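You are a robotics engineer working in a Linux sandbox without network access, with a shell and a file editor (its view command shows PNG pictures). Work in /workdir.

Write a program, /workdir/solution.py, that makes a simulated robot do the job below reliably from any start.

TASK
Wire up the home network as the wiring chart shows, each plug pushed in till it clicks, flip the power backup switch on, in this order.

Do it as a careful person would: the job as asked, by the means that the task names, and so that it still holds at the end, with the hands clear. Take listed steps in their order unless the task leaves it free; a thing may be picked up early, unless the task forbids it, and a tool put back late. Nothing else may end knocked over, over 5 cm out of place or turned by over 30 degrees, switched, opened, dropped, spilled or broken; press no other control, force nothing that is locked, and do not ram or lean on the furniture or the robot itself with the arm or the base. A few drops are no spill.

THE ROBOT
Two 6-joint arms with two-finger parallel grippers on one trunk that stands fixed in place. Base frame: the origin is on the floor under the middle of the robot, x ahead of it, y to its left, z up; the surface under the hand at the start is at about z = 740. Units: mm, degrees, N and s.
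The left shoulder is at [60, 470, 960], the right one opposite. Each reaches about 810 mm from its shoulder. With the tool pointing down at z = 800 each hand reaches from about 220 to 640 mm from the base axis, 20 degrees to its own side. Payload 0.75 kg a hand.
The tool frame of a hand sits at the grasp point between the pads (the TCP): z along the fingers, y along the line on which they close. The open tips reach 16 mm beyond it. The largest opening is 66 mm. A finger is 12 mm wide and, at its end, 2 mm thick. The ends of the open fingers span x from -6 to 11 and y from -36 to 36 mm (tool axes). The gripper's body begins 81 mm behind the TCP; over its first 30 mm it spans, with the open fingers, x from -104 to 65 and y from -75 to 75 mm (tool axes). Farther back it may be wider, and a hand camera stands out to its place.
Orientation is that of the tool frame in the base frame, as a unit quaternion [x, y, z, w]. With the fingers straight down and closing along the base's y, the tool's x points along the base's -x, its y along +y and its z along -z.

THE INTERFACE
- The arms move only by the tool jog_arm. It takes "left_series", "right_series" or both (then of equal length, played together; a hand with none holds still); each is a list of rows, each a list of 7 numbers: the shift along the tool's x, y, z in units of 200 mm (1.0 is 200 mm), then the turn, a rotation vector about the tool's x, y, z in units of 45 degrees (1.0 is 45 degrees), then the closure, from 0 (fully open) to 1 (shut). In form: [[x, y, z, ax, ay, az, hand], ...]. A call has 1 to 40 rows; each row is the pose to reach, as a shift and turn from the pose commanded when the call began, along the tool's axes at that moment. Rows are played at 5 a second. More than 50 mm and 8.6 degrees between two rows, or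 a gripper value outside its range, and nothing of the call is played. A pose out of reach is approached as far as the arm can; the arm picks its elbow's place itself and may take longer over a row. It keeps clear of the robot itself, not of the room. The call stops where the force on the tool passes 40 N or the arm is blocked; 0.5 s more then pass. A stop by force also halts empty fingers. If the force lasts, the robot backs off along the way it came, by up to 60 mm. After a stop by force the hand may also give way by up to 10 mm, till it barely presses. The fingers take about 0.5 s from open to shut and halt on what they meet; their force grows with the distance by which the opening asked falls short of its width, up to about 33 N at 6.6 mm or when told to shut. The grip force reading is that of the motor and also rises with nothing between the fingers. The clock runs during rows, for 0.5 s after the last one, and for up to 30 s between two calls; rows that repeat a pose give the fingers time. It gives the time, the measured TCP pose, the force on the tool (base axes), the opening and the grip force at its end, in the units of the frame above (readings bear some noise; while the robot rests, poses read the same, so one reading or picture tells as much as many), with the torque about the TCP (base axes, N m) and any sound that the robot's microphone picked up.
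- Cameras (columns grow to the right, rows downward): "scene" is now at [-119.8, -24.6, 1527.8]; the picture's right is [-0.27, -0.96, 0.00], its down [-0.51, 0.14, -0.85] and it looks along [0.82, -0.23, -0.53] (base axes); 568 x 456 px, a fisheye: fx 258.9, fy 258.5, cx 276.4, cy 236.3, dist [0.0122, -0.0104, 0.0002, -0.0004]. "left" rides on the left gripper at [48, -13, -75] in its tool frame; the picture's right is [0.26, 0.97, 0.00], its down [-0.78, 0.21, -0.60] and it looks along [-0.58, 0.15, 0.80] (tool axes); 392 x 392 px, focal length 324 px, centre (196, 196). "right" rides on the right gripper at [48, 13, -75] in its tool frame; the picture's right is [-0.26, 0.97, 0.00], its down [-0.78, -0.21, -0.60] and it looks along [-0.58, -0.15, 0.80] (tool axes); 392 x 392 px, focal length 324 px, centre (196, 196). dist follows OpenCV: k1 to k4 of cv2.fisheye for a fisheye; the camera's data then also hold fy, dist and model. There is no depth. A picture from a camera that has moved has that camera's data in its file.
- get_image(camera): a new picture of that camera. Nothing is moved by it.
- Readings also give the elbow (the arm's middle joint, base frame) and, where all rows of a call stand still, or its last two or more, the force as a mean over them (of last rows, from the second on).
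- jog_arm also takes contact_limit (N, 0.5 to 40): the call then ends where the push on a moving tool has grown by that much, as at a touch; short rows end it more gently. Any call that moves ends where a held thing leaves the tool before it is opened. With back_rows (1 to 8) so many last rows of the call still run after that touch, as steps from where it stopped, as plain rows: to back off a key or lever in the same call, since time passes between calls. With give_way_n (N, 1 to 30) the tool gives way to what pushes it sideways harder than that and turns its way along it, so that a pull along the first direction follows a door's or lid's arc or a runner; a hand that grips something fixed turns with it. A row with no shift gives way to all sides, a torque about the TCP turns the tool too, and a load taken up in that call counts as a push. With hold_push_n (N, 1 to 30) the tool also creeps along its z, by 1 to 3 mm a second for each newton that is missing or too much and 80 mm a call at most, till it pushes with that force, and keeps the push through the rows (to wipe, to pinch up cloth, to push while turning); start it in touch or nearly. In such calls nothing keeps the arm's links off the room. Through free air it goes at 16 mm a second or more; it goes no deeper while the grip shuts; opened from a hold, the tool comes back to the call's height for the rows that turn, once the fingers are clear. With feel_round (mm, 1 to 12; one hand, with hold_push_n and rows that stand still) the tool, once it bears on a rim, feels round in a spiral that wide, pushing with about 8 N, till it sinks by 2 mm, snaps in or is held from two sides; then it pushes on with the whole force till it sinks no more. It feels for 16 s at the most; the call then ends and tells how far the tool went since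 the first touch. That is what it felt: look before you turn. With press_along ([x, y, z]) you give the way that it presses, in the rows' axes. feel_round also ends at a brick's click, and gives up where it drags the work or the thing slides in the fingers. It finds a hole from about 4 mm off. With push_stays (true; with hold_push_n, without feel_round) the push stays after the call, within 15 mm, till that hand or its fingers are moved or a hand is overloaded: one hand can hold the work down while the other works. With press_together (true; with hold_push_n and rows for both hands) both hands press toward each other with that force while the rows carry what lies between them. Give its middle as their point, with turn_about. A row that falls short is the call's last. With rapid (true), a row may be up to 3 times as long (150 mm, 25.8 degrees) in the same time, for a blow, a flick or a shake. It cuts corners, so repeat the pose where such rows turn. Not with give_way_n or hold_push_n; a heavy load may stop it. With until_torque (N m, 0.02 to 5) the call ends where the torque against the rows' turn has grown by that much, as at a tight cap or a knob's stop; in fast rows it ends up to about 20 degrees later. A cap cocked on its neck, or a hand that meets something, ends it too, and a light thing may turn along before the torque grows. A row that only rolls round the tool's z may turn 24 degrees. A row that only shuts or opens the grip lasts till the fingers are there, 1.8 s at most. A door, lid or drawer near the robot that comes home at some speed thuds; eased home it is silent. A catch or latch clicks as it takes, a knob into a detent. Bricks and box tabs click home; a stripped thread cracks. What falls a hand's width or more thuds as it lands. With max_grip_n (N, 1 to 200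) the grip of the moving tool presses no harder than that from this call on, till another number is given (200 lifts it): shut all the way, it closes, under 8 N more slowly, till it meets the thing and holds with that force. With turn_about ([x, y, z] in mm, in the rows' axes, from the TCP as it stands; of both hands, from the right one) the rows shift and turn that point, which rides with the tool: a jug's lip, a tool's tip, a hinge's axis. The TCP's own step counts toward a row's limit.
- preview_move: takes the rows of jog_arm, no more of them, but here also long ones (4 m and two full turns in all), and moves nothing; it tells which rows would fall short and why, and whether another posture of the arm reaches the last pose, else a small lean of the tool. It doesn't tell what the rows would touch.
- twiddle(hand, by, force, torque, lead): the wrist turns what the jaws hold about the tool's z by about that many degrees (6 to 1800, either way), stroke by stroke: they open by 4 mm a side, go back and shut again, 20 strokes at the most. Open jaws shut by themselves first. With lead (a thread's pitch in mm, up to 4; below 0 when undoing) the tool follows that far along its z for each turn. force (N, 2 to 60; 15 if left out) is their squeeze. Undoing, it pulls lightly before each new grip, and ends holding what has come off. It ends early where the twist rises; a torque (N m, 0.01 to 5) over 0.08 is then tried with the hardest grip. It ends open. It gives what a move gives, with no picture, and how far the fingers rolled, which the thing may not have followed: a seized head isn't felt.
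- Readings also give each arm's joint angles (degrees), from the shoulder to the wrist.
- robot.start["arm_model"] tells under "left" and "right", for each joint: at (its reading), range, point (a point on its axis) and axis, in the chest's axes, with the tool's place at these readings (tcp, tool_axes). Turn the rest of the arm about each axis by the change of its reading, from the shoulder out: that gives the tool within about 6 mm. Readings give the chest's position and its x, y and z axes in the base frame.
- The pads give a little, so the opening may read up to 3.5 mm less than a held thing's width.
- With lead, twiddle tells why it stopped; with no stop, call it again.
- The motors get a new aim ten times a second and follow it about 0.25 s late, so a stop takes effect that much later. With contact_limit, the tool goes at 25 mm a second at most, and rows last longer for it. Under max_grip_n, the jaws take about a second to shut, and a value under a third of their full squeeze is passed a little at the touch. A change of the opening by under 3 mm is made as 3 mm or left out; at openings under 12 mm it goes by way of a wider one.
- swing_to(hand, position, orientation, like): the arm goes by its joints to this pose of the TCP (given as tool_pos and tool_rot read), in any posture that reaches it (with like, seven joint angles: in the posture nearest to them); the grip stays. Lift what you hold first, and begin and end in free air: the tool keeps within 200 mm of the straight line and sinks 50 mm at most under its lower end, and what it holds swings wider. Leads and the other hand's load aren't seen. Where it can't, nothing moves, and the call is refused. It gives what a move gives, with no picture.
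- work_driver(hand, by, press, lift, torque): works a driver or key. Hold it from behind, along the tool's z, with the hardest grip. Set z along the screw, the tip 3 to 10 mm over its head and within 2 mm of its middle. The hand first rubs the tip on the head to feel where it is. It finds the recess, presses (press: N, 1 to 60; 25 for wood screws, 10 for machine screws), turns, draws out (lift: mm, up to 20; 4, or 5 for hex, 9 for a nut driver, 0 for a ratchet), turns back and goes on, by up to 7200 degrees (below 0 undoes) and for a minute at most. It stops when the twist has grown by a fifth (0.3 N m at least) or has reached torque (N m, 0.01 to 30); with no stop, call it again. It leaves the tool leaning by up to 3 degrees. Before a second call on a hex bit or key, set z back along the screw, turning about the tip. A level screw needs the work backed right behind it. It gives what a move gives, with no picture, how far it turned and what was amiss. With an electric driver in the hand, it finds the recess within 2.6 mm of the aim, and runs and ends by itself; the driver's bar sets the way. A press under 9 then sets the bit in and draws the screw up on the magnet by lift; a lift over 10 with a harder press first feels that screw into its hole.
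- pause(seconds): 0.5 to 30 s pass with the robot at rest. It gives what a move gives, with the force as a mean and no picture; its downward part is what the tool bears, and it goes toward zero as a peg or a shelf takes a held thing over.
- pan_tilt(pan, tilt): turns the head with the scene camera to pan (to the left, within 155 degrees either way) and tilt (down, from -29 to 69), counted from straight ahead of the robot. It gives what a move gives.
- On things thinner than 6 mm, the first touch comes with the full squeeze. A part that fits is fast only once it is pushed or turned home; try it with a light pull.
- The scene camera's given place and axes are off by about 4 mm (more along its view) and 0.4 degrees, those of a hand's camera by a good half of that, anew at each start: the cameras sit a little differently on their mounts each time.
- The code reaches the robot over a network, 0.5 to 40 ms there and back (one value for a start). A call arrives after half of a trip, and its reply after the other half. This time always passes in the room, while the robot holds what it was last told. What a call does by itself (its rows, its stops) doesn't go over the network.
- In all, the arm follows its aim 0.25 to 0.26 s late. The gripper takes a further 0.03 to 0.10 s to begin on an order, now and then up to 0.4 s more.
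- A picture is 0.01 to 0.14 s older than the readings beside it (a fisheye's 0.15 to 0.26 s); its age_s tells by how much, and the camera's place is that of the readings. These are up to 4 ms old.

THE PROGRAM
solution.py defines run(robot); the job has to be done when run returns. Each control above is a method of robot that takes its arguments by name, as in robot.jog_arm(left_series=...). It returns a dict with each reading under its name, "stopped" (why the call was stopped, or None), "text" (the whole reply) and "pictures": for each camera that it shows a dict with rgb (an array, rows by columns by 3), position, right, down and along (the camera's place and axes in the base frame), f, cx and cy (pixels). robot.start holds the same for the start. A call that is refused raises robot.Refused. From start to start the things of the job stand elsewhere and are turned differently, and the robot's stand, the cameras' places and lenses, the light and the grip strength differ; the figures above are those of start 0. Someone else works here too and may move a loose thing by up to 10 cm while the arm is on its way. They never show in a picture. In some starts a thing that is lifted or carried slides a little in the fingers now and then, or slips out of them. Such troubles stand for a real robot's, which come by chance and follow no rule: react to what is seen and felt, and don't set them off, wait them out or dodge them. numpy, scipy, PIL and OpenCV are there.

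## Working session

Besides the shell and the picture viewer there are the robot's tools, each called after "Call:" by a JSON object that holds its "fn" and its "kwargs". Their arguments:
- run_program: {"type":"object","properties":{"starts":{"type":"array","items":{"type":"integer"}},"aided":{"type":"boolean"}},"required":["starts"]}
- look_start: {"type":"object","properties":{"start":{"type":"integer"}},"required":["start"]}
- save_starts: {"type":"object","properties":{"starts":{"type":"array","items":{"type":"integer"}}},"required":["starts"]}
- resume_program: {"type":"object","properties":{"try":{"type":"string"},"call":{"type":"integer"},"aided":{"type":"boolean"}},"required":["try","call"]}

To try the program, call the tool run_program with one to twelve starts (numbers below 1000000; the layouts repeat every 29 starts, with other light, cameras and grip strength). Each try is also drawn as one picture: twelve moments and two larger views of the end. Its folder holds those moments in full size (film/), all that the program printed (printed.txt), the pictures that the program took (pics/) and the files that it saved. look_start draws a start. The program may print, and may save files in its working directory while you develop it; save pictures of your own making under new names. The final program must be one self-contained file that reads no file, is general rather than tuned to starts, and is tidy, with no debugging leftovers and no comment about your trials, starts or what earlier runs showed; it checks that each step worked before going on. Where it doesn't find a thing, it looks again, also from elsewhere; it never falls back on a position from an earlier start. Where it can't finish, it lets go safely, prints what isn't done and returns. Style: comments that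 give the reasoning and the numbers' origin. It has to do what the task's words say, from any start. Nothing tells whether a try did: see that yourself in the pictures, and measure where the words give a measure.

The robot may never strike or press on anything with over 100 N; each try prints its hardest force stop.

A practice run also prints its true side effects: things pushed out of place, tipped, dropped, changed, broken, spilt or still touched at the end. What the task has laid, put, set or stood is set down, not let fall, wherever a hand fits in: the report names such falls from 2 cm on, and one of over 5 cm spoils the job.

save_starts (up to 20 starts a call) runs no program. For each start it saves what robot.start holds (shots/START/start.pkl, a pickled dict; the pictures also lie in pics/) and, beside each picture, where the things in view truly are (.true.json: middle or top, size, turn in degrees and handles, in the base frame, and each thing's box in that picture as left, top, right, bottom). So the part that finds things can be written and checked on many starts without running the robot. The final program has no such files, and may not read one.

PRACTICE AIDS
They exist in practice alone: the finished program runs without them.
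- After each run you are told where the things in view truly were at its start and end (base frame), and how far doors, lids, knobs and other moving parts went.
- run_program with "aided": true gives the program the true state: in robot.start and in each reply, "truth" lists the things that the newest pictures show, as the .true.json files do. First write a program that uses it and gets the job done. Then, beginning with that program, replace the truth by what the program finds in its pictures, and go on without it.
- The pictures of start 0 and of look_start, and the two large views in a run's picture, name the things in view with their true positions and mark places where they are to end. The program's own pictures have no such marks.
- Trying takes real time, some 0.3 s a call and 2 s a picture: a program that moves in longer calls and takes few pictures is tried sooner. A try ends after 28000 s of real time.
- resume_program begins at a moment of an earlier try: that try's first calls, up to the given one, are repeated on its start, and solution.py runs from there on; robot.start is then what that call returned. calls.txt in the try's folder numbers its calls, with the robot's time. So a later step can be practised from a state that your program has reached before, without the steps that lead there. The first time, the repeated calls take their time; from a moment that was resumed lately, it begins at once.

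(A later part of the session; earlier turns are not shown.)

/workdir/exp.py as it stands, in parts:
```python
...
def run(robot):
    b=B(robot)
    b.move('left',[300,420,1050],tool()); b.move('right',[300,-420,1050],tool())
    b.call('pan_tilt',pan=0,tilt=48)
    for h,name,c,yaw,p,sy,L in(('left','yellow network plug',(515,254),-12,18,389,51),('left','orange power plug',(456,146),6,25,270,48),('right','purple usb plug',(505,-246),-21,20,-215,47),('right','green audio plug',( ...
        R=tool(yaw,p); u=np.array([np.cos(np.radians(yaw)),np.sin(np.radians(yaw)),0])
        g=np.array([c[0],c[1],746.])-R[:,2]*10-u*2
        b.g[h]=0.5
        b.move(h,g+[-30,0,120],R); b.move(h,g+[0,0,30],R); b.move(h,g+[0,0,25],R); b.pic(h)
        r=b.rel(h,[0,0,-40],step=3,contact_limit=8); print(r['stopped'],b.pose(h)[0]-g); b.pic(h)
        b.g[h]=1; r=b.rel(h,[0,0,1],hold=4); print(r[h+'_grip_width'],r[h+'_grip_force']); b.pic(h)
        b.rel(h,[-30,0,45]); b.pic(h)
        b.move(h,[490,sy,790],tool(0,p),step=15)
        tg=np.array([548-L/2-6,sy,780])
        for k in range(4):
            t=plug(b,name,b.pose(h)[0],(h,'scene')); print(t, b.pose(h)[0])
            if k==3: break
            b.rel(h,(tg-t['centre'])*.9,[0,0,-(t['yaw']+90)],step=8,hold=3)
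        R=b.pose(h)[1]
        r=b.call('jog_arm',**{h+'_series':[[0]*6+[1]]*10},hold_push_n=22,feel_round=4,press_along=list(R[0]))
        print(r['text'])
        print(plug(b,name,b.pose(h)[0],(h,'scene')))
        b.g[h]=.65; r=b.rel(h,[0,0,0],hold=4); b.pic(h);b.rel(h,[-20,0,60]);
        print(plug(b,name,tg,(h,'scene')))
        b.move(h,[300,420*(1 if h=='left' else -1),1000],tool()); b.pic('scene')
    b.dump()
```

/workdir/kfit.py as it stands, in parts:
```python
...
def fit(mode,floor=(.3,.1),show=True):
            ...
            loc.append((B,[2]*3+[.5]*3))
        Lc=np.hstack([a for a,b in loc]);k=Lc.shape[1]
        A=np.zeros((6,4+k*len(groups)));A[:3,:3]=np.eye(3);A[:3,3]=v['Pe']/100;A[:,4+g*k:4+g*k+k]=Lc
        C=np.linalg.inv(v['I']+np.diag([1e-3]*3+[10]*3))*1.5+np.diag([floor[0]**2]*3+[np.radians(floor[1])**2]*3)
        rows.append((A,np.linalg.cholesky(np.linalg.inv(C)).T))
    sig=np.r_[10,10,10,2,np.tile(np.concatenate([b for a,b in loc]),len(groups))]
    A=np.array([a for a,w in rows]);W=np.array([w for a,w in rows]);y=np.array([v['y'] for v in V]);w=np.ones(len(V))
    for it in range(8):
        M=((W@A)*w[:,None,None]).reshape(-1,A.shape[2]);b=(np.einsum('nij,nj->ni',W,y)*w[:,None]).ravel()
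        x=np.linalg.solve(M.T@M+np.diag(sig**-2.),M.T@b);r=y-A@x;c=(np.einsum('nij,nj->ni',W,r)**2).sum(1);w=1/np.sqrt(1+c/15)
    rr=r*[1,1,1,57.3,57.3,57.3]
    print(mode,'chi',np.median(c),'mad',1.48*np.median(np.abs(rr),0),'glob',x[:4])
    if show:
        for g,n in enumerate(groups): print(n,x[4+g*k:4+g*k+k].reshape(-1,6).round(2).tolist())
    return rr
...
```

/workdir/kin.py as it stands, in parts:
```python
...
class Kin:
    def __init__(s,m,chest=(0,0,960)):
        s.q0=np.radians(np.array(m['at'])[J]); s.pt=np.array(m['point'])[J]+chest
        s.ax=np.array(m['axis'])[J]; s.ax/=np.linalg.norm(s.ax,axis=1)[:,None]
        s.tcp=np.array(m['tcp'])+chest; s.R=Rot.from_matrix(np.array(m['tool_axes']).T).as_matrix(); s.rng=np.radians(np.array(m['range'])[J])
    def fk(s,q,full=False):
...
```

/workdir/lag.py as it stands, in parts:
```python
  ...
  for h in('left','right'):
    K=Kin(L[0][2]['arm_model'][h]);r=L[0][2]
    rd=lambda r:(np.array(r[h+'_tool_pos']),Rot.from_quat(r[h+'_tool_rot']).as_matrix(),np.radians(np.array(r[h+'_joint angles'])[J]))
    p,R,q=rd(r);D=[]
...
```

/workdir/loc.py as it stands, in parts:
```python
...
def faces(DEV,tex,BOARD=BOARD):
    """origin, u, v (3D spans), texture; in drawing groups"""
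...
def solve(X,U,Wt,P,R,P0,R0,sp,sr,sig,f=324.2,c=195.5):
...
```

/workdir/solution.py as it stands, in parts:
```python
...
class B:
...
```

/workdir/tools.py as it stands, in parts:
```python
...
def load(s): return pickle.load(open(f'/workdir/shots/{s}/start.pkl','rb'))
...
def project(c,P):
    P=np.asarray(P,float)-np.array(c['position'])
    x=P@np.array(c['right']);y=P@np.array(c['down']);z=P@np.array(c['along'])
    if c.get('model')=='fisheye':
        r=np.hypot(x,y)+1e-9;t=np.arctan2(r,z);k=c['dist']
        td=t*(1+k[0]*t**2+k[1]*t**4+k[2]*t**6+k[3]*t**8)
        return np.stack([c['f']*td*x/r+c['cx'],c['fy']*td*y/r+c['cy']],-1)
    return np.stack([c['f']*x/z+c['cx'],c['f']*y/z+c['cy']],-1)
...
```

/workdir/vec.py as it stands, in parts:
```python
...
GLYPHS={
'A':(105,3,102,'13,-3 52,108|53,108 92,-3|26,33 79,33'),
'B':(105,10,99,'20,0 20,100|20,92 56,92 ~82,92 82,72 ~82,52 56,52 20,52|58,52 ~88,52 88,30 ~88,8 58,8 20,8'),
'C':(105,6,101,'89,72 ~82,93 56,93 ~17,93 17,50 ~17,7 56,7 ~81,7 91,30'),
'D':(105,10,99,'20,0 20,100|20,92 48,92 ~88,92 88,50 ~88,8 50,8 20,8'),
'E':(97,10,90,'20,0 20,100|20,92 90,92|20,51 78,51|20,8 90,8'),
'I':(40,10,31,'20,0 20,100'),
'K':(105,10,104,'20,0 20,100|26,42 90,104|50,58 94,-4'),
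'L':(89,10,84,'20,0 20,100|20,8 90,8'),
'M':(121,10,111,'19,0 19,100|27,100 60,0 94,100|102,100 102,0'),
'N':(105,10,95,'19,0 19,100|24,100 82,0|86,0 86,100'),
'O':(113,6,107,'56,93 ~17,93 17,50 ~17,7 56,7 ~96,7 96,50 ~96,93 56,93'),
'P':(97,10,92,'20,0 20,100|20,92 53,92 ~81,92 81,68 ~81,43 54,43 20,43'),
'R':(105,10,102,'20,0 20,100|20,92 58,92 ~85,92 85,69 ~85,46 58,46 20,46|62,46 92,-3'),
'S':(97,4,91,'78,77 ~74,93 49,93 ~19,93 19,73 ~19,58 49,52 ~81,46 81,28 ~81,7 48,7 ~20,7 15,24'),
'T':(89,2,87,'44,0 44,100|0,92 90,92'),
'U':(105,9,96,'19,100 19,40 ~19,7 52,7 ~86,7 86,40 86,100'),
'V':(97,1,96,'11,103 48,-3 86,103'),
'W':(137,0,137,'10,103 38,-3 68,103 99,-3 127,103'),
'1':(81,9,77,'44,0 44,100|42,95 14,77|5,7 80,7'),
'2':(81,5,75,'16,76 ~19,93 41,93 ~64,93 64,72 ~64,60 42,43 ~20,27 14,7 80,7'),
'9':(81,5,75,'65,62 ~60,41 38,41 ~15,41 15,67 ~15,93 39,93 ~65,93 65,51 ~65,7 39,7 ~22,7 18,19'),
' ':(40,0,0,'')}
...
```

View /workdir/v/a.png

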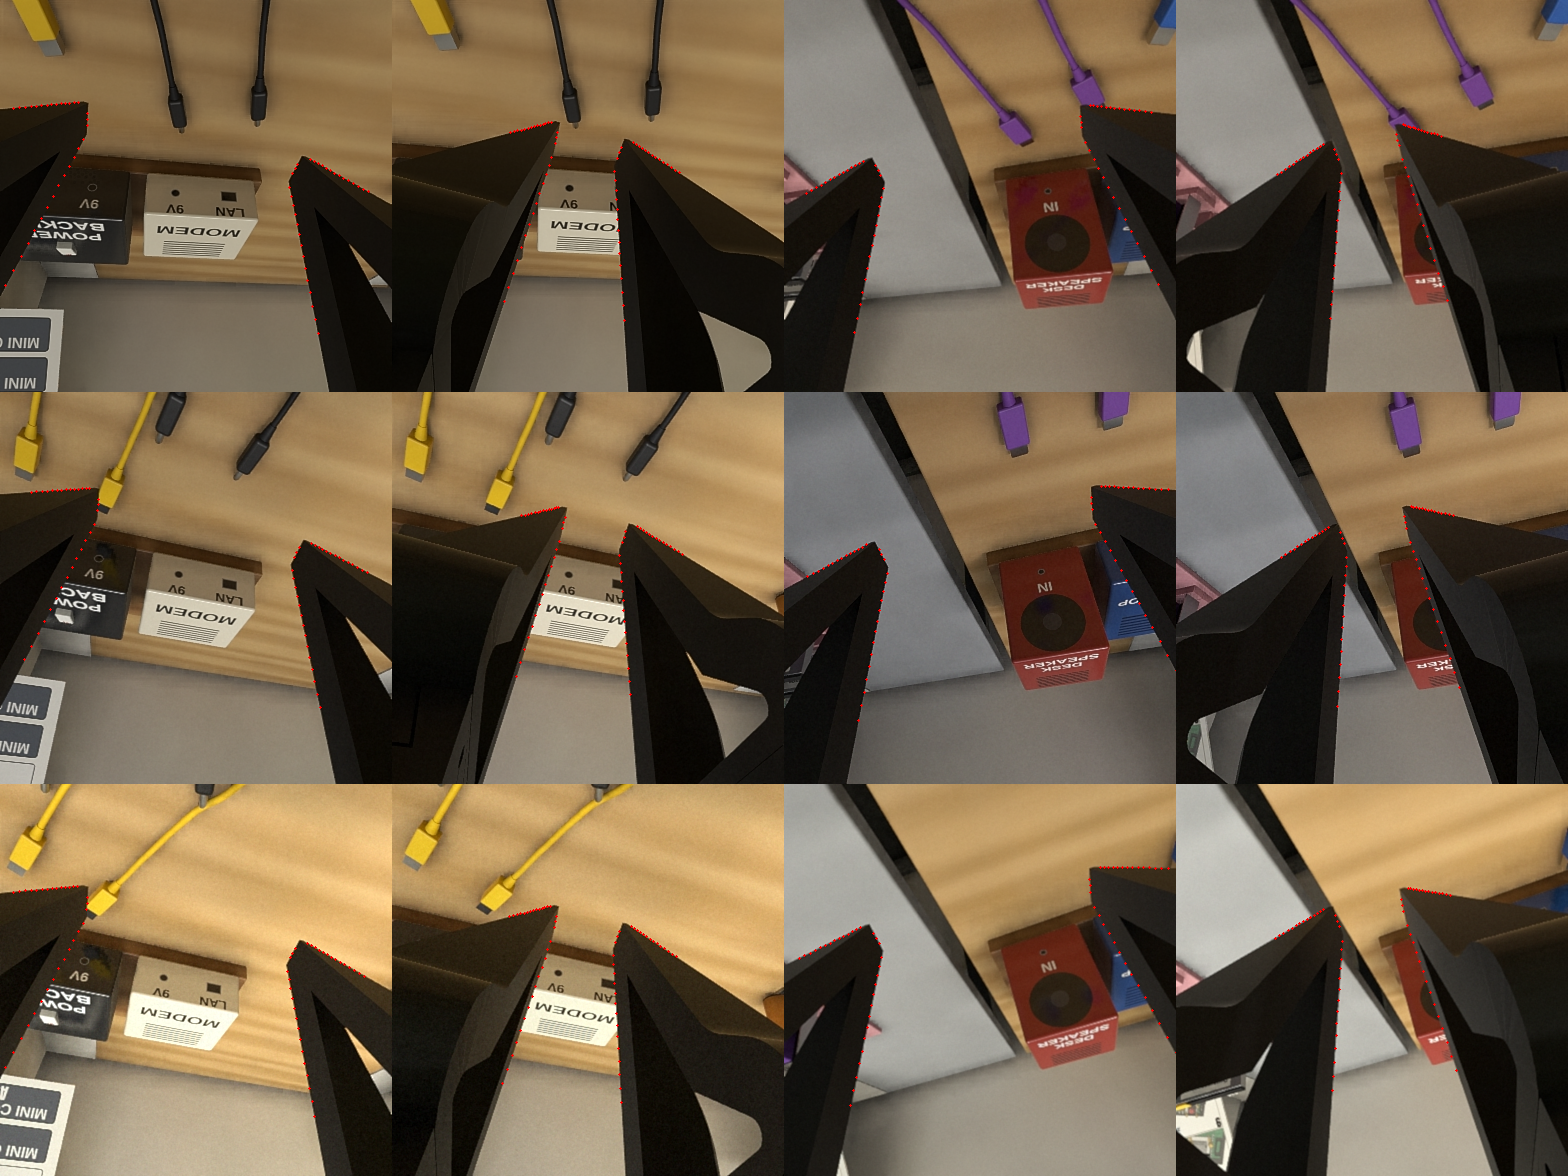

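```bash
mkdir -p /workdir/src; cd /workdir/src; cat > p0_head.py <<'E'
"""Wire up the home network as its chart shows, then switch the power backup on.

The arms' readings are off by several degrees, while a socket leaves about a millimetre of play.
So the row of devices serves as the measuring rod: every hand picture that shows it tells where
that camera truly is, and from many such pictures each arm learns its own joint offsets.  Plugs
are found by colour, measured again in the fingers, lined up with their sockets and pushed home.

Lengths are in mm, angles in degrees unless said otherwise, poses are 4 x 4 matrices.  All work is
done in the row frame: its origin is on the table under the middle of the router's front, x points
into the sockets, y to the left and z up.
"""
from collections import namedtuple

import cv2
import numpy as np
from scipy.spatial.transform import Rotation

cv2.setNumThreads(1)

# ------------------------------------------------------------------------------------------------
# The things of the job.  Their sizes were measured by triangulation in hand pictures; where the
# row stands and where the leads lie is found anew in the pictures.
# ------------------------------------------------------------------------------------------------
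TABLE_Z = 740.0                 # the table top in the base frame, from the robot's description
BOARD = 18.0                    # thickness of the board that carries the devices
SOCKET_Z = 40.0                 # all sockets are at this height above the table

# Middle, size, grey of case and print, then the print: on top (word, mm behind the front, height,
# width) and on the front (word, y of the socket under it, its kind, height, width).
Device = namedtuple('Device', 'y width depth height grey ink top front')
DEVICES = {
    'modem': Device(280, 100, 90, 45, .80, .10, [('MODEM', 26.5, 13.9, 75.2)],
                    [('LAN', 24, 'net', 8.9, 24.6), ('9V', -24, 'dc', 8.7, 14.7)]),
    'power backup': Device(160, 110, 100, 52, .15, .80,
                           [('POWER', 33.4, 12.6, 65.9), ('BACKUP', 14.2, 12.6, 74.4)],
                           [('9V', 25, 'dc', 8.7, 14.7), ('12V', -25, 'dc', 8.9, 21.6)]),
    'router': Device(0, 180, 110, 45, .85, .10, [('ROUTER', 32.3, 22.8, 137.6)],
                     [('12V', 66, 'dc', 8.9, 21.6), ('WAN', 22, 'net', 8.2, 28.6),
                      ('LAN 1', -22, 'net', 7.9, 33.7), ('LAN 2', -66, 'net', 7.9, 33.7)]),
    'mini computer': Device(-175, 140, 120, 52, .35, .85,
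                            [('MINI', 39.2, 13.6, 37.8), ('COMPUTER', 18.2, 13.4, 108.6)],
                            [('LAN', 44, 'net', 8.9, 24.6), ('USB', 0, 'usb', 8.65, 24.8),
                             ('AUDIO', -44, 'jack', 7.6, 34.5)]),
    'desktop disk': Device(-300, 80, 120, 48, .28, .85,
                           [('DESKTOP', 35.5, 9.35, 61.5), ('DISK', 21.3, 9.3, 30.2)],
                           [('USB', 0, 'usb', 8.65, 24.8)]),
    'desk speaker': Device(-392.5, 75, 80, 100, .28, .85,
                           [('DESK', 25.6, 9.1, 32.5), ('SPEAKER', 12.5, 9.0, 57.4)],
                           [('IN', 0, 'jack', 9.2, 11.2)]),
}
HOLES = {'net': (12.9, 9.1), 'usb': (13.0, 5.5), 'dc': (6.5, 6.5), 'jack': (4.5, 4.5)}
SOCKET_Y = {(name, word): d.y + y for name, d in DEVICES.items() for word, y, *_ in d.front}

# The wiring chart: each lead's colour, its kind of plug and the two sockets that it joins.
CHART = {
    'yellow': ('net', ('modem', 'LAN'), ('router', 'WAN')),
    'orange': ('dc', ('modem', '9V'), ('power backup', '9V')),
    'black': ('dc', ('power backup', '12V'), ('router', '12V')),
    'blue': ('net', ('router', 'LAN 1'), ('mini computer', 'LAN')),
    'purple': ('usb', ('mini computer', 'USB'), ('desktop disk', 'USB')),
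    'green': ('jack', ('mini computer', 'AUDIO'), ('desk speaker', 'IN')),
}


# ------------------------------------------------------------------------------------------------
# Poses and pictures
# ------------------------------------------------------------------------------------------------
FOCAL, PIXELS = 324.2, 392      # the hand cameras
CENTRE = (PIXELS - 1) / 2


def pose(place=(0, 0, 0), axes=np.eye(3)):
    T = np.eye(4)
    T[:3, :3], T[:3, 3] = axes, place
    return T


def turn(x=0.0, y=0.0, z=0.0):
    """The rotation with this rotation vector."""
    return cv2.Rodrigues(np.radians([x, y, z], dtype=float))[0]


def rotation_vector(axes):
    return Rotation.from_matrix(axes).as_rotvec(degrees=True)


def inverse(T):
    return pose(-T[:3, :3].T @ T[:3, 3], T[:3, :3].T)


def apply(T, points):
    return np.asarray(points, float) @ T[:3, :3].T + T[:3, 3]


def difference(A, B):
    """The shift and the turn that take pose B to pose A, in the axes that both are given in."""
    return np.r_[A[:3, 3] - B[:3, 3], rotation_vector(A[:3, :3] @ B[:3, :3].T)]


def moved(T, step):
    """Pose T shifted by step[:3] and turned about its own origin by step[3:]."""
    return pose(T[:3, 3] + step[:3], turn(*step[3:]) @ T[:3, :3])


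def tool_pose(place, yaw=0.0, pitch=0.0):
    """Fingers down and closing along y, then pitched to point forward, then turned about z."""
    return pose(place, turn(z=yaw) @ turn(y=-pitch) @ np.diag([-1.0, 1.0, -1.0]))


def project(camera, points):
    """Pixels of points in a hand camera whose axes are right, down and along."""
    q = (np.asarray(points, float) - camera[:3, 3]) @ camera[:3, :3]
    return FOCAL * q[..., :2] / np.maximum(q[..., 2:], 1.0) + CENTRE


def rays(camera, pixels):
    flat = (np.asarray(pixels, float) - CENTRE) / FOCAL
    return np.concatenate([flat, np.ones_like(flat[..., :1])], -1) @ camera[:3, :3].T


def sample(image, pixels, outside=0.0):
    """Values of an image at a 2-D array of fractional pixels."""
    return cv2.remap(image, np.asarray(pixels, np.float32), None, cv2.INTER_LINEAR,
                     borderMode=cv2.BORDER_CONSTANT, borderValue=(outside,) * 4)


def grey(rgb):
    return cv2.cvtColor(rgb, cv2.COLOR_RGB2GRAY).astype(np.float32) / 255


def fill(mask, pixels, value=1):
    cv2.fillPoly(mask, [np.round(np.clip(pixels, -4000, 4000) * 4).astype(np.int32)], value,
                 shift=2)


def robust_fit(residuals, start, prior, sigma, scales):
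    """Gauss-Newton on residuals(x) with outliers damped and x held near the prior.

    There is one round for each of the scales: residuals well over it count as outliers.
    """
    x = np.array(start, float)
    stiffness = np.diag(1 / np.square(sigma))
    for scale in scales:
        error = residuals(x)
        slope = np.column_stack([(residuals(x + d) - error) / .01 for d in .01 * np.eye(len(x))])
        weighted = slope.T / (scale ** 2 + error ** 2)
        x -= np.linalg.solve(weighted @ slope + stiffness,
                             weighted @ error + stiffness @ (x - prior))
    return x

E
cat > p1_row.py <<'E'

# ------------------------------------------------------------------------------------------------
# A drawing of the row, to be laid over pictures
# ------------------------------------------------------------------------------------------------
# The bold sans-serif of the labels as pen strokes on a cap height of 100: advance, left and right
# end of the ink, strokes.  A point marked ~ is the control point of a curve.
GLYPHS = {
    'A': (105, 3, 102, '13,-3 52,108|53,108 92,-3|26,33 79,33'),
    'B': (105, 10, 99, '20,0 20,100|20,92 56,92 ~82,92 82,72 ~82,52 56,52 20,52'
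                       '|58,52 ~88,52 88,30 ~88,8 58,8 20,8'),
    'C': (105, 6, 101, '89,72 ~82,93 56,93 ~17,93 17,50 ~17,7 56,7 ~81,7 91,30'),
    'D': (105, 10, 99, '20,0 20,100|20,92 48,92 ~88,92 88,50 ~88,8 50,8 20,8'),
    'E': (97, 10, 90, '20,0 20,100|20,92 90,92|20,51 78,51|20,8 90,8'),
    'I': (40, 10, 31, '20,0 20,100'),
    'K': (105, 10, 104, '20,0 20,100|26,42 90,104|50,58 94,-4'),
    'L': (89, 10, 84, '20,0 20,100|20,8 90,8'),
    'M': (121, 10, 111, '19,0 19,100|27,100 60,0 94,100|102,100 102,0'),
    'N': (105, 10, 95, '19,0 19,100|24,100 82,0|86,0 86,100'),
    'O': (113, 6, 107, '56,93 ~17,93 17,50 ~17,7 56,7 ~96,7 96,50 ~96,93 56,93'),
    'P': (97, 10, 92, '20,0 20,100|20,92 53,92 ~81,92 81,68 ~81,43 54,43 20,43'),
    'R': (105, 10, 102, '20,0 20,100|20,92 58,92 ~85,92 85,69 ~85,46 58,46 20,46|62,46 92,-3'),
    'S': (97, 4, 91, '78,77 ~74,93 49,93 ~19,93 19,73 ~19,58 49,52 ~81,46 81,28 ~81,7 48,7 '
                     '~20,7 15,24'),
    'T': (89, 2, 87, '44,0 44,100|0,92 90,92'),
    'U': (105, 9, 96, '19,100 19,40 ~19,7 52,7 ~86,7 86,40 86,100'),
    'V': (97, 1, 96, '11,103 48,-3 86,103'),
    'W': (137, 0, 137, '10,103 38,-3 68,103 99,-3 127,103'),
    '1': (81, 9, 77, '44,0 44,100|42,95 14,77|5,7 80,7'),
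    '2': (81, 5, 75, '16,76 ~19,93 41,93 ~64,93 64,72 ~64,60 42,43 ~20,27 14,7 80,7'),
    '9': (81, 5, 75, '65,62 ~60,41 38,41 ~15,41 15,67 ~15,93 39,93 ~65,93 65,51 ~65,7 39,7 '
                     '~22,7 18,19'),
    ' ': (40, 0, 0, ''),
}
TEXELS = 4                      # per mm; a little finer than the closest picture resolves
Face = namedtuple('Face', 'corner across down texture')


def lettering(word):
    """The ink of a word as a 0/1 image, cut to its extent."""
    letters = []
    for letter in word:
        advance, left, right, strokes = GLYPHS[letter]
        ink = np.zeros((130, advance), np.uint8)
        for stroke in filter(None, strokes.split('|')):
            line, control = [], None
            for token in stroke.split():
                point = np.array(token.lstrip('~').split(','), float)
                if token[0] == '~':
                    control = point
                elif control is None:
                    line.append(point)
                else:
                    t = np.linspace(0, 1, 9)[1:, None]
                    line.extend((1 - t) ** 2 * line[-1] + 2 * t * (1 - t) * control + t * t * point)
                    control = None
            # Stretching by 1.3 makes the level strokes thinner than the upright ones, as in print.
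            line = np.array(line) * [1, -1.3] + [-.5, 129.5]
            cv2.polylines(ink, [np.round(line * 8).astype(np.int32)], False, 1, 20, shift=3)
        ink[:, :left] = ink[:, right:] = 0
        letters.append(ink)
    ink = np.hstack(letters)
    used = np.flatnonzero(ink.any(0))
    return ink[:, used[0]:used[-1] + 1].astype(np.float32)


def paint(texture, ink, y, up, width, height, shade):
    """Prints ink with its middle y left of the texture's middle and `up` from its lower edge."""
    size = (round(2 * width * TEXELS), round(2 * height * TEXELS))
    ink = cv2.GaussianBlur(np.pad(cv2.resize(ink, size, interpolation=cv2.INTER_AREA), 4), (0, 0), .8)
    scale = np.array([width, height]) * TEXELS / size
    middle = np.array([texture.shape[1] / 2 - y * TEXELS, texture.shape[0] - up * TEXELS]) - .5
    place = np.c_[np.diag(scale), middle - scale * (np.array(ink.shape[::-1]) - 1) / 2]
    texture += (shade - texture) * cv2.warpAffine(ink, place, texture.shape[::-1])


def row_boxes():
    """The board and the devices, each as a list of textured faces."""
    def plain(shade, rows=1, columns=1):
        return np.full((round(rows * TEXELS), round(columns * TEXELS)), shade, np.float32)

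    def box(corner, width, depth, height, front, top, side):
        corner = np.array(corner, float)
        deep, across, down = np.diag([depth, -width, -height]).astype(float)
        return [Face(corner, across, down, front), Face(corner + deep, across, -deep, top),
                Face(corner + deep, -deep, down, side), Face(corner + across, deep, down, side)]

    disc = (np.hypot(*np.mgrid[-99.5:100, -99.5:100]) < 100).astype(np.float32)
    boxes = [box((4.7, 338, BOARD), 776, 110, BOARD, plain(.25), plain(.3), plain(.25))]
    for name, d in DEVICES.items():
        # Light comes from above, so fronts are darker than tops, and sides darker still.
        front, top = plain(.75 * d.grey, d.height, d.width), plain(1.05 * d.grey, d.depth, d.width)
        for word, behind, height, width in d.top:
            paint(top, lettering(word), 0, behind, width, height, d.ink)
        up = SOCKET_Z - BOARD
        for word, y, kind, height, width in d.front:
            paint(front, lettering(word), y, up + 16.3, width, height, .75 * d.ink)
            shape = disc if kind in ('dc', 'jack') else np.ones((8, 8), np.float32)
            paint(front, shape, y, up, *np.add(HOLES[kind], 1.5), .45)      # the light rim
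            paint(front, shape, y, up, *HOLES[kind], .12)
        if name == 'desk speaker':
            paint(front, disc, 0, up + 49.6, 50, 50, .08)                   # cone and dust cap
            paint(front, disc, 0, up + 49.6, 15, 15, .2)
        boxes.append(box((0, d.y + d.width / 2, BOARD + d.height), d.width, d.depth, d.height,
                         front, top, plain(.6 * d.grey)))
    return boxes


ROW = row_boxes()


def draw_row(camera):
    """The row as a hand camera would see it: grey picture and depth (0 beside the row)."""
    size = 2 * PIXELS           # drawn at twice the size against jagged edges
    lens = np.array([[2 * FOCAL, 0, (size - 1) / 2], [0, 2 * FOCAL, (size - 1) / 2], [0, 0, 1]])
    eye, axes = camera[:3, 3], camera[:3, :3]
    picture = np.full((size, size), .5, np.float32)
    number = np.zeros((size, size), np.uint8)
    planes = [np.zeros(3)]
    far_first = sorted(ROW[1:], key=lambda b: -abs((b[0].corner + b[0].across / 2 - eye)[1]))
    for corner, across, down, texture in sum(ROW[:1] + far_first, []):
        normal = np.cross(down, across)
        if normal @ (eye - corner) <= 0:
            continue
        quad = (corner + np.array([0 * down, across, across + down, down]) - eye) @ axes
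        ahead = []              # the outline, cut off 10 mm in front of the lens
        for a, b in zip(quad, np.roll(quad, -1, 0)):
            if a[2] > 10:
                ahead.append(a)
            if (a[2] > 10) != (b[2] > 10):
                ahead.append(a + (b - a) * (10 - a[2]) / (b[2] - a[2]))
        if len(ahead) < 3:
            continue
        outline = np.array(ahead) @ lens.T
        outline = outline[:, :2] / outline[:, 2:]
        x0, y0 = np.clip(outline.min(0).astype(int), 0, size)
        x1, y1 = np.clip(outline.max(0).astype(int) + 2, 0, size)
        if x1 <= x0 or y1 <= y0:
            continue
        u, v = across / texture.shape[1], down / texture.shape[0]
        warp = (np.array([[1, 0, -x0], [0, 1, -y0], [0, 0, 1]]) @ lens @ axes.T
                @ np.c_[u, v, corner - eye + (u + v) / 2])
        shown = cv2.warpPerspective(np.ones(texture.shape, np.uint8), warp, (x1 - x0, y1 - y0),
                                    flags=cv2.INTER_NEAREST) > 0
        if quad[:, 2].min() <= 10:      # what lies behind the lens would come out mirrored
            inside = np.zeros(shown.shape, np.uint8)
            cv2.fillConvexPoly(inside, np.round(outline - [x0, y0]).astype(np.int32), 1)
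            shown &= cv2.dilate(inside, None) > 0
        np.copyto(picture[y0:y1, x0:x1], where=shown, src=cv2.warpPerspective(
            texture, warp, (x1 - x0, y1 - y0), borderMode=cv2.BORDER_REPLICATE))
        number[y0:y1, x0:x1][shown] = len(planes)
        planes.append(normal @ axes / (normal @ (corner - eye)))
    nearness = (np.array(planes, np.float32)[number[::2, ::2]] * PIXEL_RAYS).sum(-1)
    return (cv2.resize(picture, (PIXELS, PIXELS), interpolation=cv2.INTER_AREA),
            np.where(nearness > 0, 1 / np.maximum(nearness, 1e-6), 0))


PIXEL_RAYS = rays(pose(), np.stack(np.mgrid[:PIXELS, :PIXELS][::-1], -1)).astype(np.float32)


# ------------------------------------------------------------------------------------------------
# Where a camera is, judged by the row
# ------------------------------------------------------------------------------------------------
Patch = namedtuple('Patch', 'point pixel scores grain')
Fix = namedtuple('Fix', 'camera information count')


def compare_patches(picture, usable, camera, reach, half):
    """Correlates small patches of the drawing with the picture, up to `reach` pixels around."""
    drawing, depth = draw_row(camera)
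    drawing = cv2.GaussianBlur(drawing, (0, 0), 1.0)
    picture = np.pad(cv2.GaussianBlur(picture, (0, 0), .7), reach, mode='edge')
    gx, gy = cv2.Sobel(drawing, -1, 1, 0) / 8, cv2.Sobel(drawing, -1, 0, 1) / 8
    window = (2 * half + 1,) * 2
    xx, xy, yy = (cv2.blur(g, window) for g in (gx * gx, gx * gy, gy * gy))
    good = cv2.erode((usable & (depth > 0)).astype(np.uint8), np.ones(window), borderValue=0) > 0
    good &= xx + yy > 1e-4      # a plain patch matches anywhere
    patches = []
    for y, x in np.argwhere(good[::half, ::half]) * half:
        scores = cv2.matchTemplate(
            picture[y - half:y + half + 2 * reach + 1, x - half:x + half + 2 * reach + 1],
            drawing[y - half:y + half + 1, x - half:x + half + 1], cv2.TM_CCOEFF_NORMED)
        grain = np.array([[xx[y, x], xy[y, x]], [xy[y, x], yy[y, x]]]) / (xx[y, x] + yy[y, x])
        patches.append(Patch(apply(camera, PIXEL_RAYS[y, x] * depth[y, x]), np.array([x, y]),
                             scores, grain))
    return patches


def best_matches(patches, around, radius, least):
    """Points of the row, their pixels and 2 x 2 weights (an edge tells nothing along itself)."""
    found = []
    for point, pixel, scores, grain in patches:
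        reach = len(scores) // 2
        dy, dx = np.ogrid[-reach:reach + 1, -reach:reach + 1]
        off = ((dx - around[0]) ** 2 + (dy - around[1]) ** 2) / radius ** 2
        j, i = np.unravel_index(np.argmax(np.where(off <= 1, scores - .05 * off, -1)), scores.shape)
        if scores[j, i] < least or not (0 < i < 2 * reach and 0 < j < 2 * reach):
            continue
        s = scores[j - 1:j + 2, i - 1:i + 2].astype(float)      # a paraboloid gives the fraction
        mixed = (s[2, 2] + s[0, 0] - s[0, 2] - s[2, 0]) / 4
        bend = np.array([[s[1, 2] + s[1, 0] - 2 * s[1, 1], mixed],
                         [mixed, s[2, 1] + s[0, 1] - 2 * s[1, 1]]])
        fraction = np.linalg.solve(2e-3 * np.eye(2) - bend,
                                   np.array([s[1, 2] - s[1, 0], s[2, 1] - s[0, 1]]) / 2)
        if np.abs(fraction).max() < 1.5:
            strength, directions = np.linalg.eigh(grain)
            weight = (directions * np.sqrt(np.clip(strength - .08, 0, None))).T
            found.append((point, pixel + [i - reach, j - reach] + fraction,
                          weight * min(1, np.sqrt(.05 / (1.001 - scores[j, i])))))
    return [np.array(column) for column in zip(*found)]


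def fit_camera(matches, camera, expected, doubt, scatter):
    """The camera pose that fits the matches, held to the expected one within doubt (mm, deg)."""
    points, pixels, weights = matches
    stiffness = np.diag(1 / np.repeat(doubt, 3) ** 2.0)
    for k in range(10):
        arm = points - camera[:3, 3]
        q = arm @ camera[:3, :3]
        error = np.einsum('nij,nj->ni', weights, project(camera, points) - pixels)
        miss = np.linalg.norm(error, axis=1)
        # Patches overlap by half, so each bit of the picture is counted four times.
        trust = 1 / np.hypot(1, miss / (scatter * max(1, 8 * .6 ** k))) / scatter / 2
        lens = np.concatenate([np.eye(2) * np.ones((len(q), 1, 1)),
                               -(q[:, :2] / q[:, 2:])[:, :, None]], 2) * FOCAL / q[:, 2:, None]
        by_point = weights @ lens @ camera[:3, :3].T
        slope = np.concatenate([-by_point, np.radians(np.cross(by_point, arm[:, None]))], 2)
        slope = (slope * trust[:, None, None]).reshape(-1, 6)
        information = slope.T @ slope
        pull = slope.T @ (error * trust[:, None]).ravel() + stiffness @ difference(camera, expected)
        camera = moved(camera, -np.linalg.solve(information + stiffness, pull))
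    return Fix(camera, information, int((miss < 2 * scatter).sum()))


def locate_camera(rgb, usable, expected, doubt, reach):
    """A Fix of the camera in the row frame, or None where too little of the row is matched."""
    picture = grey(rgb)
    patches = compare_patches(picture, usable, expected, reach, 14 if reach > 20 else 9)
    if len(patches) < 4:
        return None
    # A wrong pose mostly shifts the whole picture, so the patches vote on one common shift.
    votes = sum(cv2.dilate(np.clip(p.scores - .4, 0, None) ** 2, np.ones((7, 7)))
                * (.05 + np.linalg.eigvalsh(p.grain)[0]) for p in patches)
    shift = np.array(cv2.minMaxLoc(cv2.GaussianBlur(np.float32(votes), (0, 0), 3))[3]) - reach
    matches = best_matches(patches, shift, min(12, reach), .6)
    fix = Fix(expected, None, 0)
    for scatter, reach in [(1.5, 8), (.6, 4), (.3, 0)][0 if reach > 20 else 1:]:
        if not matches or len(matches[0]) < 4:
            return None
        fix = fit_camera(matches, fix.camera, expected, doubt, scatter)
        if reach:
            patches = compare_patches(picture, usable, fix.camera, reach, 8)
            matches = best_matches(patches, (0, 0), reach, .75)
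    return fix if fix.count >= max(4, .2 * len(patches)) else None


def find_row(shot):
    """The row's pose in the base frame from a scene picture, and how well it matches (0 to 1).

    The fisheye picture is turned into that of a hand camera aimed at the table; the drawing is
    slid over it, moved to where it fits best, and drawn again from there.
    """
    eye = np.array(shot['position'])
    row = pose((550, 0, TABLE_Z))       # the search begins straight ahead at arm's length
    along = (row[:3, 3] - eye) / np.linalg.norm(row[:3, 3] - eye)
    right = np.cross(along, [0, 0, 1]) / np.linalg.norm(along[:2])
    camera = pose(eye, np.c_[right, np.cross(along, right), along])
    q = PIXEL_RAYS @ camera[:3, :3].T @ np.c_[shot['right'], shot['down'], shot['along']]
    off_axis = np.hypot(q[..., 0], q[..., 1]) + 1e-9
    angle = np.arctan2(off_axis, q[..., 2])
    angle *= 1 + sum(k * angle ** (2 * n + 2) for n, k in enumerate(shot['dist']))
    picture = sample(grey(shot['rgb']), q[..., :2] * (angle / off_axis)[..., None]
                     * [shot['f'], shot['fy']] + [shot['cx'] - .5, shot['cy'] - .5], .5)
    picture = np.pad(picture, 60, mode='edge')
    for yaw_step in (6, 3, 1.5, .7):
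        tries = []
        for yaw in np.arange(-2, 3) * yaw_step:
            trial = row @ pose(axes=turn(z=yaw))
            drawing, depth = draw_row(inverse(trial) @ camera)
            x, y, w, h = cv2.boundingRect((depth > 0).astype(np.uint8))
            x, y = max(x - 4, 0), max(y - 4, 0)
            drawing = cv2.GaussianBlur(drawing, (0, 0), 1.0)[y:y + h + 8, x:x + w + 8]
            _, score, _, at = cv2.minMaxLoc(cv2.matchTemplate(picture, drawing, cv2.TM_CCOEFF_NORMED))
            middle = apply(trial, (30, -45, 60))
            ray = rays(camera, project(camera, middle) + at - [x + 60, y + 60])
            tries.append((score, pose(eye + ray * (middle - eye)[2] / ray[2] - middle) @ trial))
        score, row = max(tries, key=lambda t: t[0])
    return row, score

E
cd /workdir; cat > build.sh <<'E'
#!/bin/bash
cd /workdir; cat src/p*.py > core.py
if [ -n "$1" ]; then cat core.py dev.py $1 > solution.py; else cp core.py solution.py; fi
E
chmod +x build.sh; cat src/p*.py > core.py; cat > t2.py <<'E'
from core import *
import tools,pickle,time
np.set_printoptions(precision=2,suppress=True,linewidth=160)
for run in ['006_start1','006_start4','006_start7','006_start14','007_start0']:
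    L=pickle.load(open(f'runs/{run}/log.pkl','rb'))
    s=[r['pictures']['scene'] for n,k,r in L if n=='get_image' and k['camera']=='scene'][0]
    t=time.time();row,sc=find_row(s);print(run,difference(row,pose()),sc,time.time()-t)
for i in range(20):
    row,sc=find_row(tools.load(i)['pictures']['scene']);print(i,difference(row,pose()),round(sc,2))
E
python t2.py
```

```text
006_start1 [537.02  88.65 740.     0.     0.     0.  ] 0.8875493407249451 0.546971321105957
006_start4 [545.65  82.79 740.     0.     0.     0.  ] 0.8764870166778564 0.5221834182739258
006_start7 [550.01  89.04 740.     0.     0.     0.  ] 0.8565723896026611 0.5258848667144775
006_start14 [541.33  -5.84 740.     0.     0.     0.  ] 0.870374858379364 0.5204043388366699
007_start0 [532.81  94.66 740.     0.     0.     0.  ] 0.8566844463348389 0.512439489364624
0 [533.82  92.26 740.     0.     0.     0.7 ] 0.64
1 [535.31  89.32 740.     0.     0.    -0.7 ] 0.82
2 [545.14 -11.99 740.     0.     0.    -0.8 ] 0.79
3 [545.73  39.98 740.     0.     0.     0.  ] 0.76
4 [545.93  83.93 740.     0.     0.    -0.7 ] 0.76
5 [551.16  83.   740.     0.     0.    -0.7 ] 0.72
6 [542.37  86.11 740.     0.     0.    -1.5 ] 0.83
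7 [547.87  89.19 740.     0.     0.     0.  ] 0.79
8 [530.98  82.04 740.     0.     0.    -0.7 ] 0.8
9 [539.24  92.2  740.     0.     0.     0.  ] 0.54
10 [551.14  79.89 740.     0.     0.    -0.8 ] 0.8
11 [534.77 188.7  740.     0.     0.    -0.8 ] 0.74
12 [555.2  123.79 740.     0.     0.    -0.7 ] 0.82
13 [553.99  95.63 740.     0.     0.    -1.5 ] 0.8
14 [541.25  -5.87 740.     0.     0.     0.  ] 0.6
15 [544.02  84.04 740.     0.     0.     0.7 ] 0.56
16 [547.41  79.95 740.     0.     0.     0.  ] 0.84
17 [525.73  90.91 740.     0.     0.    -0.7 ] 0.72
18 [548.8   83.34 740.     0.     0.     0.  ] 0.79
19 [539.19 186.35 740.     0.     0.     0.7 ] 0.76
```

```bash
cd /workdir/src; cat > p2_arm.py <<'E'

# ------------------------------------------------------------------------------------------------
# The arms
# ------------------------------------------------------------------------------------------------
FULL_OPENING = 66.0
TIP_Z, TIP_BACK = 16.3, 7.5     # the fingertips' end and its rear corner, in tool axes
# A finger's outline as its camera sees it (tool x, distance outward from the pad, tool z), fitted
# to pictures at several openings: up the outer edge, the tip's three corners, up the inner edge.
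FINGER = np.array([[11.9, 11.6, -5.5], [TIP_BACK, 2.1, TIP_Z], [TIP_BACK, 0, TIP_Z],
                   [-2.0, 0, TIP_Z - .2], [-19.0, 4.7, -30.5]])
# How far each joint trails its command through friction, from fits of command against reading.
# At the shoulder that is 8 mm of tool height, so every reversal has to take up this slack first.
SLACK = np.array([.13, .85, .38, .2, .2, .2])
WRIST_REACH = 592               # shoulder to wrist; the arm is straight, and limp, at 606


def finger_outline(opening, side):
    return FINGER * [1, side, 1] + [0, side * opening / 2, 0]


class Arm:
    """One arm.  Its poses are true ones, in the row frame, as far as they have been learned."""

    def __init__(self, robot, hand, row):
        self.robot, self.hand = robot, hand
        self.side = 1 if hand == 'left' else -1
        model = robot.start['arm_model'][hand]
        self.moving = [0, 1, 3, 4, 5, 6]        # the third of the seven joints is fixed
        chest = np.array(robot.start['chest position'])
        self.zero = np.array(model['at'])[self.moving]
        self.limits = np.array(model['range'])[self.moving]
        self.points = np.array(model['point'])[self.moving] + chest
        axes = np.array(model['axis'])[self.moving]
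        self.axes = axes / np.linalg.norm(axes, axis=1)[:, None]
        self.zero_pose = pose(np.array(model['tcp']) + chest,
                              Rotation.from_matrix(np.transpose(model['tool_axes'])).as_matrix())
        # The camera in the tool frame, from the robot's description.
        s = self.side
        self.drawn_mount = pose((48, -13 * s, -75), Rotation.from_matrix(np.transpose(
            [[.255 * s, .967, 0], [-.7756, .204 * s, -.5975], [-.5775, .153 * s, .802]])).as_matrix())
        self.finger_mount = self.drawn_mount
        self.mount_known = False
        self.row = row
        self.fixes = []
        self.adopt(np.zeros(15))
        self.lag = np.zeros(6)
        self.closure = 0.0
        self.read(robot.start)

    # ---- kinematics

    def chain(self, angles):
        """Tool poses, joint axes and points on them in the base frame, for rows of joint angles."""
        turns = np.radians(np.atleast_2d(angles) - self.zero)
        R, t = np.tile(np.eye(3), (len(turns), 1, 1)), np.zeros((len(turns), 3))
        axes, points = [], []
        for axis, point, angle in zip(self.axes, self.points, turns.T[:, :, None, None]):
            axes.append(R @ axis)
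            points.append(R @ point + t)
            K = np.cross(np.eye(3), axis)
            R = R @ (np.eye(3) + np.sin(angle) * K + (1 - np.cos(angle)) * K @ K)
            t = points[-1] - R @ point
        T = np.tile(np.eye(4), (len(turns), 1, 1))
        T[:, :3, :3], T[:, :3, 3] = R, t
        return T @ self.zero_pose, np.stack(axes, 1), np.stack(points, 1)

    def joints_for(self, target, angles):
        """The joint angles nearest to the given ones that put the tool at a base-frame pose."""
        lever = np.repeat([1, 3.5], 3)          # a degree counts as its arc at the 200 mm hand
        for _ in range(25):
            (T,), (axes,), (points,) = self.chain(angles)
            error = difference(target, T) * lever
            if np.abs(error).max() < .02:
                break
            slope = np.c_[np.radians(np.cross(axes, T[:3, 3] - points)), axes].T * lever[:, None]
            step = np.linalg.solve(slope.T @ slope + .002 * np.eye(6), slope.T @ error)
            angles = angles + step / max(1, np.abs(step).max() / 20)
        return angles

    def readings_for(self, target, angles):
        return self.joints_for(inverse(self.frame) @ target, angles + self.offsets) - self.offsets

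    def stretch(self, target):
        """The distance from shoulder to wrist with the tool at the target."""
        return np.linalg.norm(apply(target, (0, 0, -200)) - apply(self.frame, self.points[1]))

    def reaches(self, target):
        return self.stretch(target) < WRIST_REACH

    def read(self, reply):
        self.reply = reply
        # The pose is given more finely than the joint angles, so these are worked out from it.
        self.angles = self.joints_for(
            pose(reply[self.hand + '_tool_pos'],
                 Rotation.from_quat(reply[self.hand + '_tool_rot']).as_matrix()),
            np.array(reply[self.hand + '_joint angles'])[self.moving])
        self.opening = reply[self.hand + '_grip_width']

    @property
    def tool(self):
        return self.frame @ self.chain(self.angles + self.offsets)[0][0]

    @property
    def camera(self):
        return self.tool @ self.mount

    # ---- learning where the hand truly is

    def adopt(self, errors):
        """Takes on six joint offsets, the base's shift and turn, and the camera's turn."""
        self.errors, self.offsets = errors, errors[:6]
        shoulder = pose(self.points[1])
        self.frame = moved(inverse(self.row) @ shoulder, errors[6:12]) @ inverse(shoulder)
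        self.mount = pose(axes=turn(*errors[12:])) @ self.finger_mount

    def learn(self, fix):
        """Fits the arm's errors to all camera fixes so far."""
        # Single fixes scatter by 0.4 mm and 0.1 degrees more than their patches account for.
        spread = np.linalg.inv(fix.information + 1e-4 * np.eye(6)) + np.diag(np.repeat([.4, .1], 3) ** 2)
        self.fixes.append((self.angles, fix.camera, np.linalg.cholesky(np.linalg.inv(spread)).T))
        angles, seen, weights = (np.array(column) for column in zip(*self.fixes))

        def residuals(errors):
            self.adopt(errors)
            T = self.frame @ self.chain(angles + self.offsets)[0] @ self.mount
            miss = np.c_[T[:, :3, 3] - seen[:, :3, 3],
                         rotation_vector(T[:, :3, :3] @ seen[:, :3, :3].transpose(0, 2, 1))]
            return np.einsum('nij,nj->ni', weights, miss).ravel()

        # Expected sizes: the wrist's joints are off the most; the scene camera gave the row's place
        # within about 10 mm and a degree; the table's height is known.
        sigma = [1, 1, 1, 3, 3, 3, 12, 12, 3, .7, .7, 1.2, .3, .3, .3]
        scales = (200, 50, 12, 3, 2) if len(self.fixes) < 12 else (4, 2)
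        self.adopt(robust_fit(residuals, self.errors, np.zeros(15), sigma, scales))

    def measure_mount(self, pictures):
        """Finds the camera's place on the hand from the dark fingers in (picture, opening) pairs."""
        along = np.linspace(.08, .92, 16)[:, None]

        def edges(opening, mount):
            """Pixels on the fingers' two long edges and the tip's, with normals pointing out."""
            pixels, normals = [], []
            for side in (-1, 1):
                corners = finger_outline(opening, side)
                for k, shares in ((0, along), (2, along[4:12:2]), (3, along)):
                    line = project(mount, corners[k] + shares * (corners[k + 1] - corners[k]))
                    way = (line[-1] - line[0]) / np.linalg.norm(line[-1] - line[0])
                    pixels.append(line)
                    normals.append(np.tile([-way[1] * side, way[0] * side], (len(line), 1)))
            return np.vstack(pixels), np.vstack(normals)

        shift = np.zeros(6)
        for reach in (28, 14, 7, 3):            # pixels; a mount 5 mm off shifts the tips by 18
            marks = []
            for rgb, opening in pictures:
                pixels, normals = edges(opening, moved(self.drawn_mount, shift))
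                steps = np.arange(-reach - 2, reach + 2.1, .5)
                profile = sample(cv2.GaussianBlur(grey(rgb), (0, 0), .6),
                                 pixels[:, None] + steps[:, None] * normals[:, None], np.nan)
                rise = np.nan_to_num(profile[:, 4:] - profile[:, :-4])
                contrast = np.nan_to_num(rise / (profile[:, :-4] + .1))
                near = np.abs(np.arange(rise.shape[1]) - contrast.argmax(1)[:, None]) <= 3
                weight = np.clip(rise, 0, None) * near + 1e-9
                marks.append((pixels + normals * (weight @ steps[2:-2] / weight.sum(1))[:, None],
                              normals, contrast.max(1) > .5))

            def residuals(x):
                return np.concatenate([
                    ((edges(opening, moved(self.drawn_mount, x))[0] - at) * normals).sum(1)[clear]
                    for (_, opening), (at, normals, clear) in zip(pictures, marks)])

            shift = robust_fit(residuals, shift, np.zeros(6), [1, 1, 1, .08, .08, .08],
                               (reach / 2, reach / 4, reach / 8))
        self.finger_mount = moved(self.drawn_mount, shift)
        self.mount_known = True
        self.adopt(self.errors)

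    def unhidden(self, margin=3):
        """The pixels that the fingers don't cover."""
        covered = np.zeros((PIXELS, PIXELS), np.uint8)
        for side in (-1, 1):
            p = project(self.mount, finger_outline(self.opening, side))
            outer, inner = (b + 900 * (a - b) / np.linalg.norm(a - b)
                            for a, b in ((p[0], p[1]), (p[4], p[3])))
            fill(covered, np.vstack([outer, p[1:4], inner, outer + inner - p[2]]))
        margin = margin if self.mount_known else 20
        return cv2.dilate(covered, np.ones((2 * margin + 1,) * 2)) == 0

    def picture(self):
        return self.robot.get_image(camera=self.hand)['pictures'][self.hand]['rgb']

    def orient(self, rgb, usable):
        """Learns from the row in a picture just taken.  Returns the Fix, or None."""
        practised = len(self.fixes) >= 5
        # Before anything is learned the camera may be off by 6 degrees and 15 mm: 50 pixels.
        doubt, reach = ((1.0, .3), 9) if practised else ((8, 4), 55)
        fix = locate_camera(rgb, usable, self.camera, doubt, reach)
        if fix is not None and fix.count >= (6 if practised else 25):
            self.learn(fix)
        return fix

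    # ---- moving

    def jog(self, rows, **options):
        self.read(self.robot.jog_arm(**{self.hand + '_series': rows}, **options))
        return self.reply

    def command(self, angles, **options):
        """Plays rows of commanded joint angles; the command so far is the reading plus the lag."""
        T = self.chain(np.vstack([self.angles + self.lag, angles]))[0]
        rows = [[*step[:3, 3] / 200, *rotation_vector(step[:3, :3]) / 45, self.closure]
                for step in inverse(T[0]) @ T[1:]]
        return self.jog(rows, **options)

    def move(self, target, step=22.0, **options):
        """Goes to the target on a straight line; tells whether the call ran to its end."""
        start = self.tool
        way = difference(target, start)
        count = int(max(np.linalg.norm(way[:3]) / step, np.linalg.norm(way[3:]) / 4.5)) + 1
        if count > 36:
            return self.move(moved(start, way / 2), step, **options) and self.move(target, step, **options)
        angles, lag, rows = self.angles, self.lag, []
        for share in np.arange(1, count + 1) / count:
            before, angles = angles, self.readings_for(moved(start, way * share), angles)
            # A joint that is to stay within a few hundredths of a degree is left where it is.
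            lag = np.where(np.abs(angles - before) > .03 / count, SLACK * np.sign(angles - before), lag)
            if not rows and np.abs(lag - self.lag).max() > .2:
                rows.append(before + lag)
            rows.append(angles + lag)
        began = self.angles
        stopped = self.command(rows + rows[-1:], **options)['stopped']
        # A joint that has truly moved trails by its whole slack, the others by what is left over.
        turned = (np.abs(self.angles - began) > .3) & (np.abs(lag) == SLACK)
        self.lag = np.where(turned, lag, np.clip(rows[-1] - self.angles, -SLACK, SLACK))
        if stopped:
            self.lag = np.zeros(6)
        return not stopped

    def settle(self, target, within=.7, tries=4):
        """Moves until the tool is within so many mm of the target; a degree counts as 1 mm."""
        for _ in range(tries):
            if np.linalg.norm(difference(target, self.tool)) < within or not self.move(target):
                break
        return np.linalg.norm(difference(target, self.tool))

    def lean(self, direction):
        """Takes up the slack for a move in this direction, without moving yet."""
        change = self.readings_for(pose(direction) @ self.tool, self.angles) - self.angles
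        lag = np.where(np.abs(change) > .02, .9 * SLACK * np.sign(change), self.lag)
        lag = np.where(lag * self.lag > lag ** 2, self.lag, lag)
        if np.abs(lag - self.lag).max() > .1:
            self.command([self.angles + lag] * 2)
            self.lag = lag

    def grip(self, opening, **options):
        self.closure = 1 - opening / FULL_OPENING
        self.jog([[0, 0, 0, 0, 0, 0, self.closure]] * 3, **options)

E
cd /workdir; cat > dev.py <<'E'

import pickle, time, traceback
np.set_printoptions(precision=2,suppress=True,linewidth=170)
class Spy:
    def __init__(s,robot): s._r=robot; s.start=robot.start; s.Refused=robot.Refused; s.log=[('start',{},robot.start)]; s.notes=[]
    def __getattr__(s,n):
        f=getattr(s._r,n)
        def g(**k):
            r=f(**k); s.log.append((n,k,r)); return r
        return g
    def dump(s): pickle.dump(s.log,open('log.pkl','wb')); pickle.dump(s.notes,open('notes.pkl','wb'))
def wrap(fn):
    def run(robot):
        spy=Spy(robot)
        try: fn(spy)
        except Exception: traceback.print_exc(); print(traceback.format_exc())
        finally: spy.dump()
    return run
E
cat > e1.py <<'E'
def boot(robot):
    arms=[Arm(robot,h,pose((0,0,0))) for h in('left','right')]
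    for a in arms: a.move(tool_pose((300,420*a.side,1050)))
    robot.pan_tilt(pan=0,tilt=48)
    row,sc=find_row(robot.get_image(camera='scene')['pictures']['scene'])
    for a in arms:
        a.row=row;a.adopt(a.errors);s=a.side;y0=-row[1,3]
        P=[]
        a.move(tool_pose((-150,y0+250*s,170),0,10));P.append((a.picture(),a.opening));a.grip(30);P.append((a.picture(),a.opening));a.measure_mount(P);a.grip(66)
        print(a.hand,difference(a.finger_mount,a.drawn_mount))
        for x,y,z,yaw,p in((-150,250,170,0,10),(-100,330,130,-25,5),(-110,300,60,-20,30),(-80,200,60,20,20),(-140,130,120,25,25),(-90,60,110,-20,25),(-60,30,60,0,35),(-160,50,70,-15,20)):
            T=tool_pose((x,y0+y*s,z),yaw*s,p)
            a.move(T);e=difference(a.tool,T);rgb=a.picture();c=a.camera;t=time.process_time();f=a.orient(rgb,a.unhidden())
            print(a.stretch(T).round(),e,f and (f.count,difference(f.camera,c),difference(f.camera,a.camera)),round(time.process_time()-t,2))
        print(a.errors)
        a.move(tool_pose((-200,y0+420*s,250)))
    return arms,row
def main(robot):
    arms,row=boot(robot)
    rng=np.random.default_rng(0)
    for a in arms:
        y0=-row[1,3]
        for y,p in((330,22),(20,38)):
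            T=tool_pose((-50,y0+y*a.side,60),0,p);a.move(pose((-60,0,40))@T);a.move(T)
            for i in range(5):
                T2=moved(T,np.r_[rng.normal(0,3,3),rng.normal(0,.7,3)]);o=[]
                for k in range(3):
                    q=a.readings_for(T2,a.angles);d=q-a.angles;l=a.lag.copy();a.move(T2);o.append(np.linalg.norm(difference(a.tool,T2)))
                    robot.notes.append((a.hand,y,l,d,a.angles-q))
                print(np.array(o),end='')
            print()
            a.move(pose((-60,0,40))@T)
        a.move(tool_pose((-200,y0+420*a.side,250)))
run=wrap(main)
E
./build.sh e1.py
```

```text
(no output)
```

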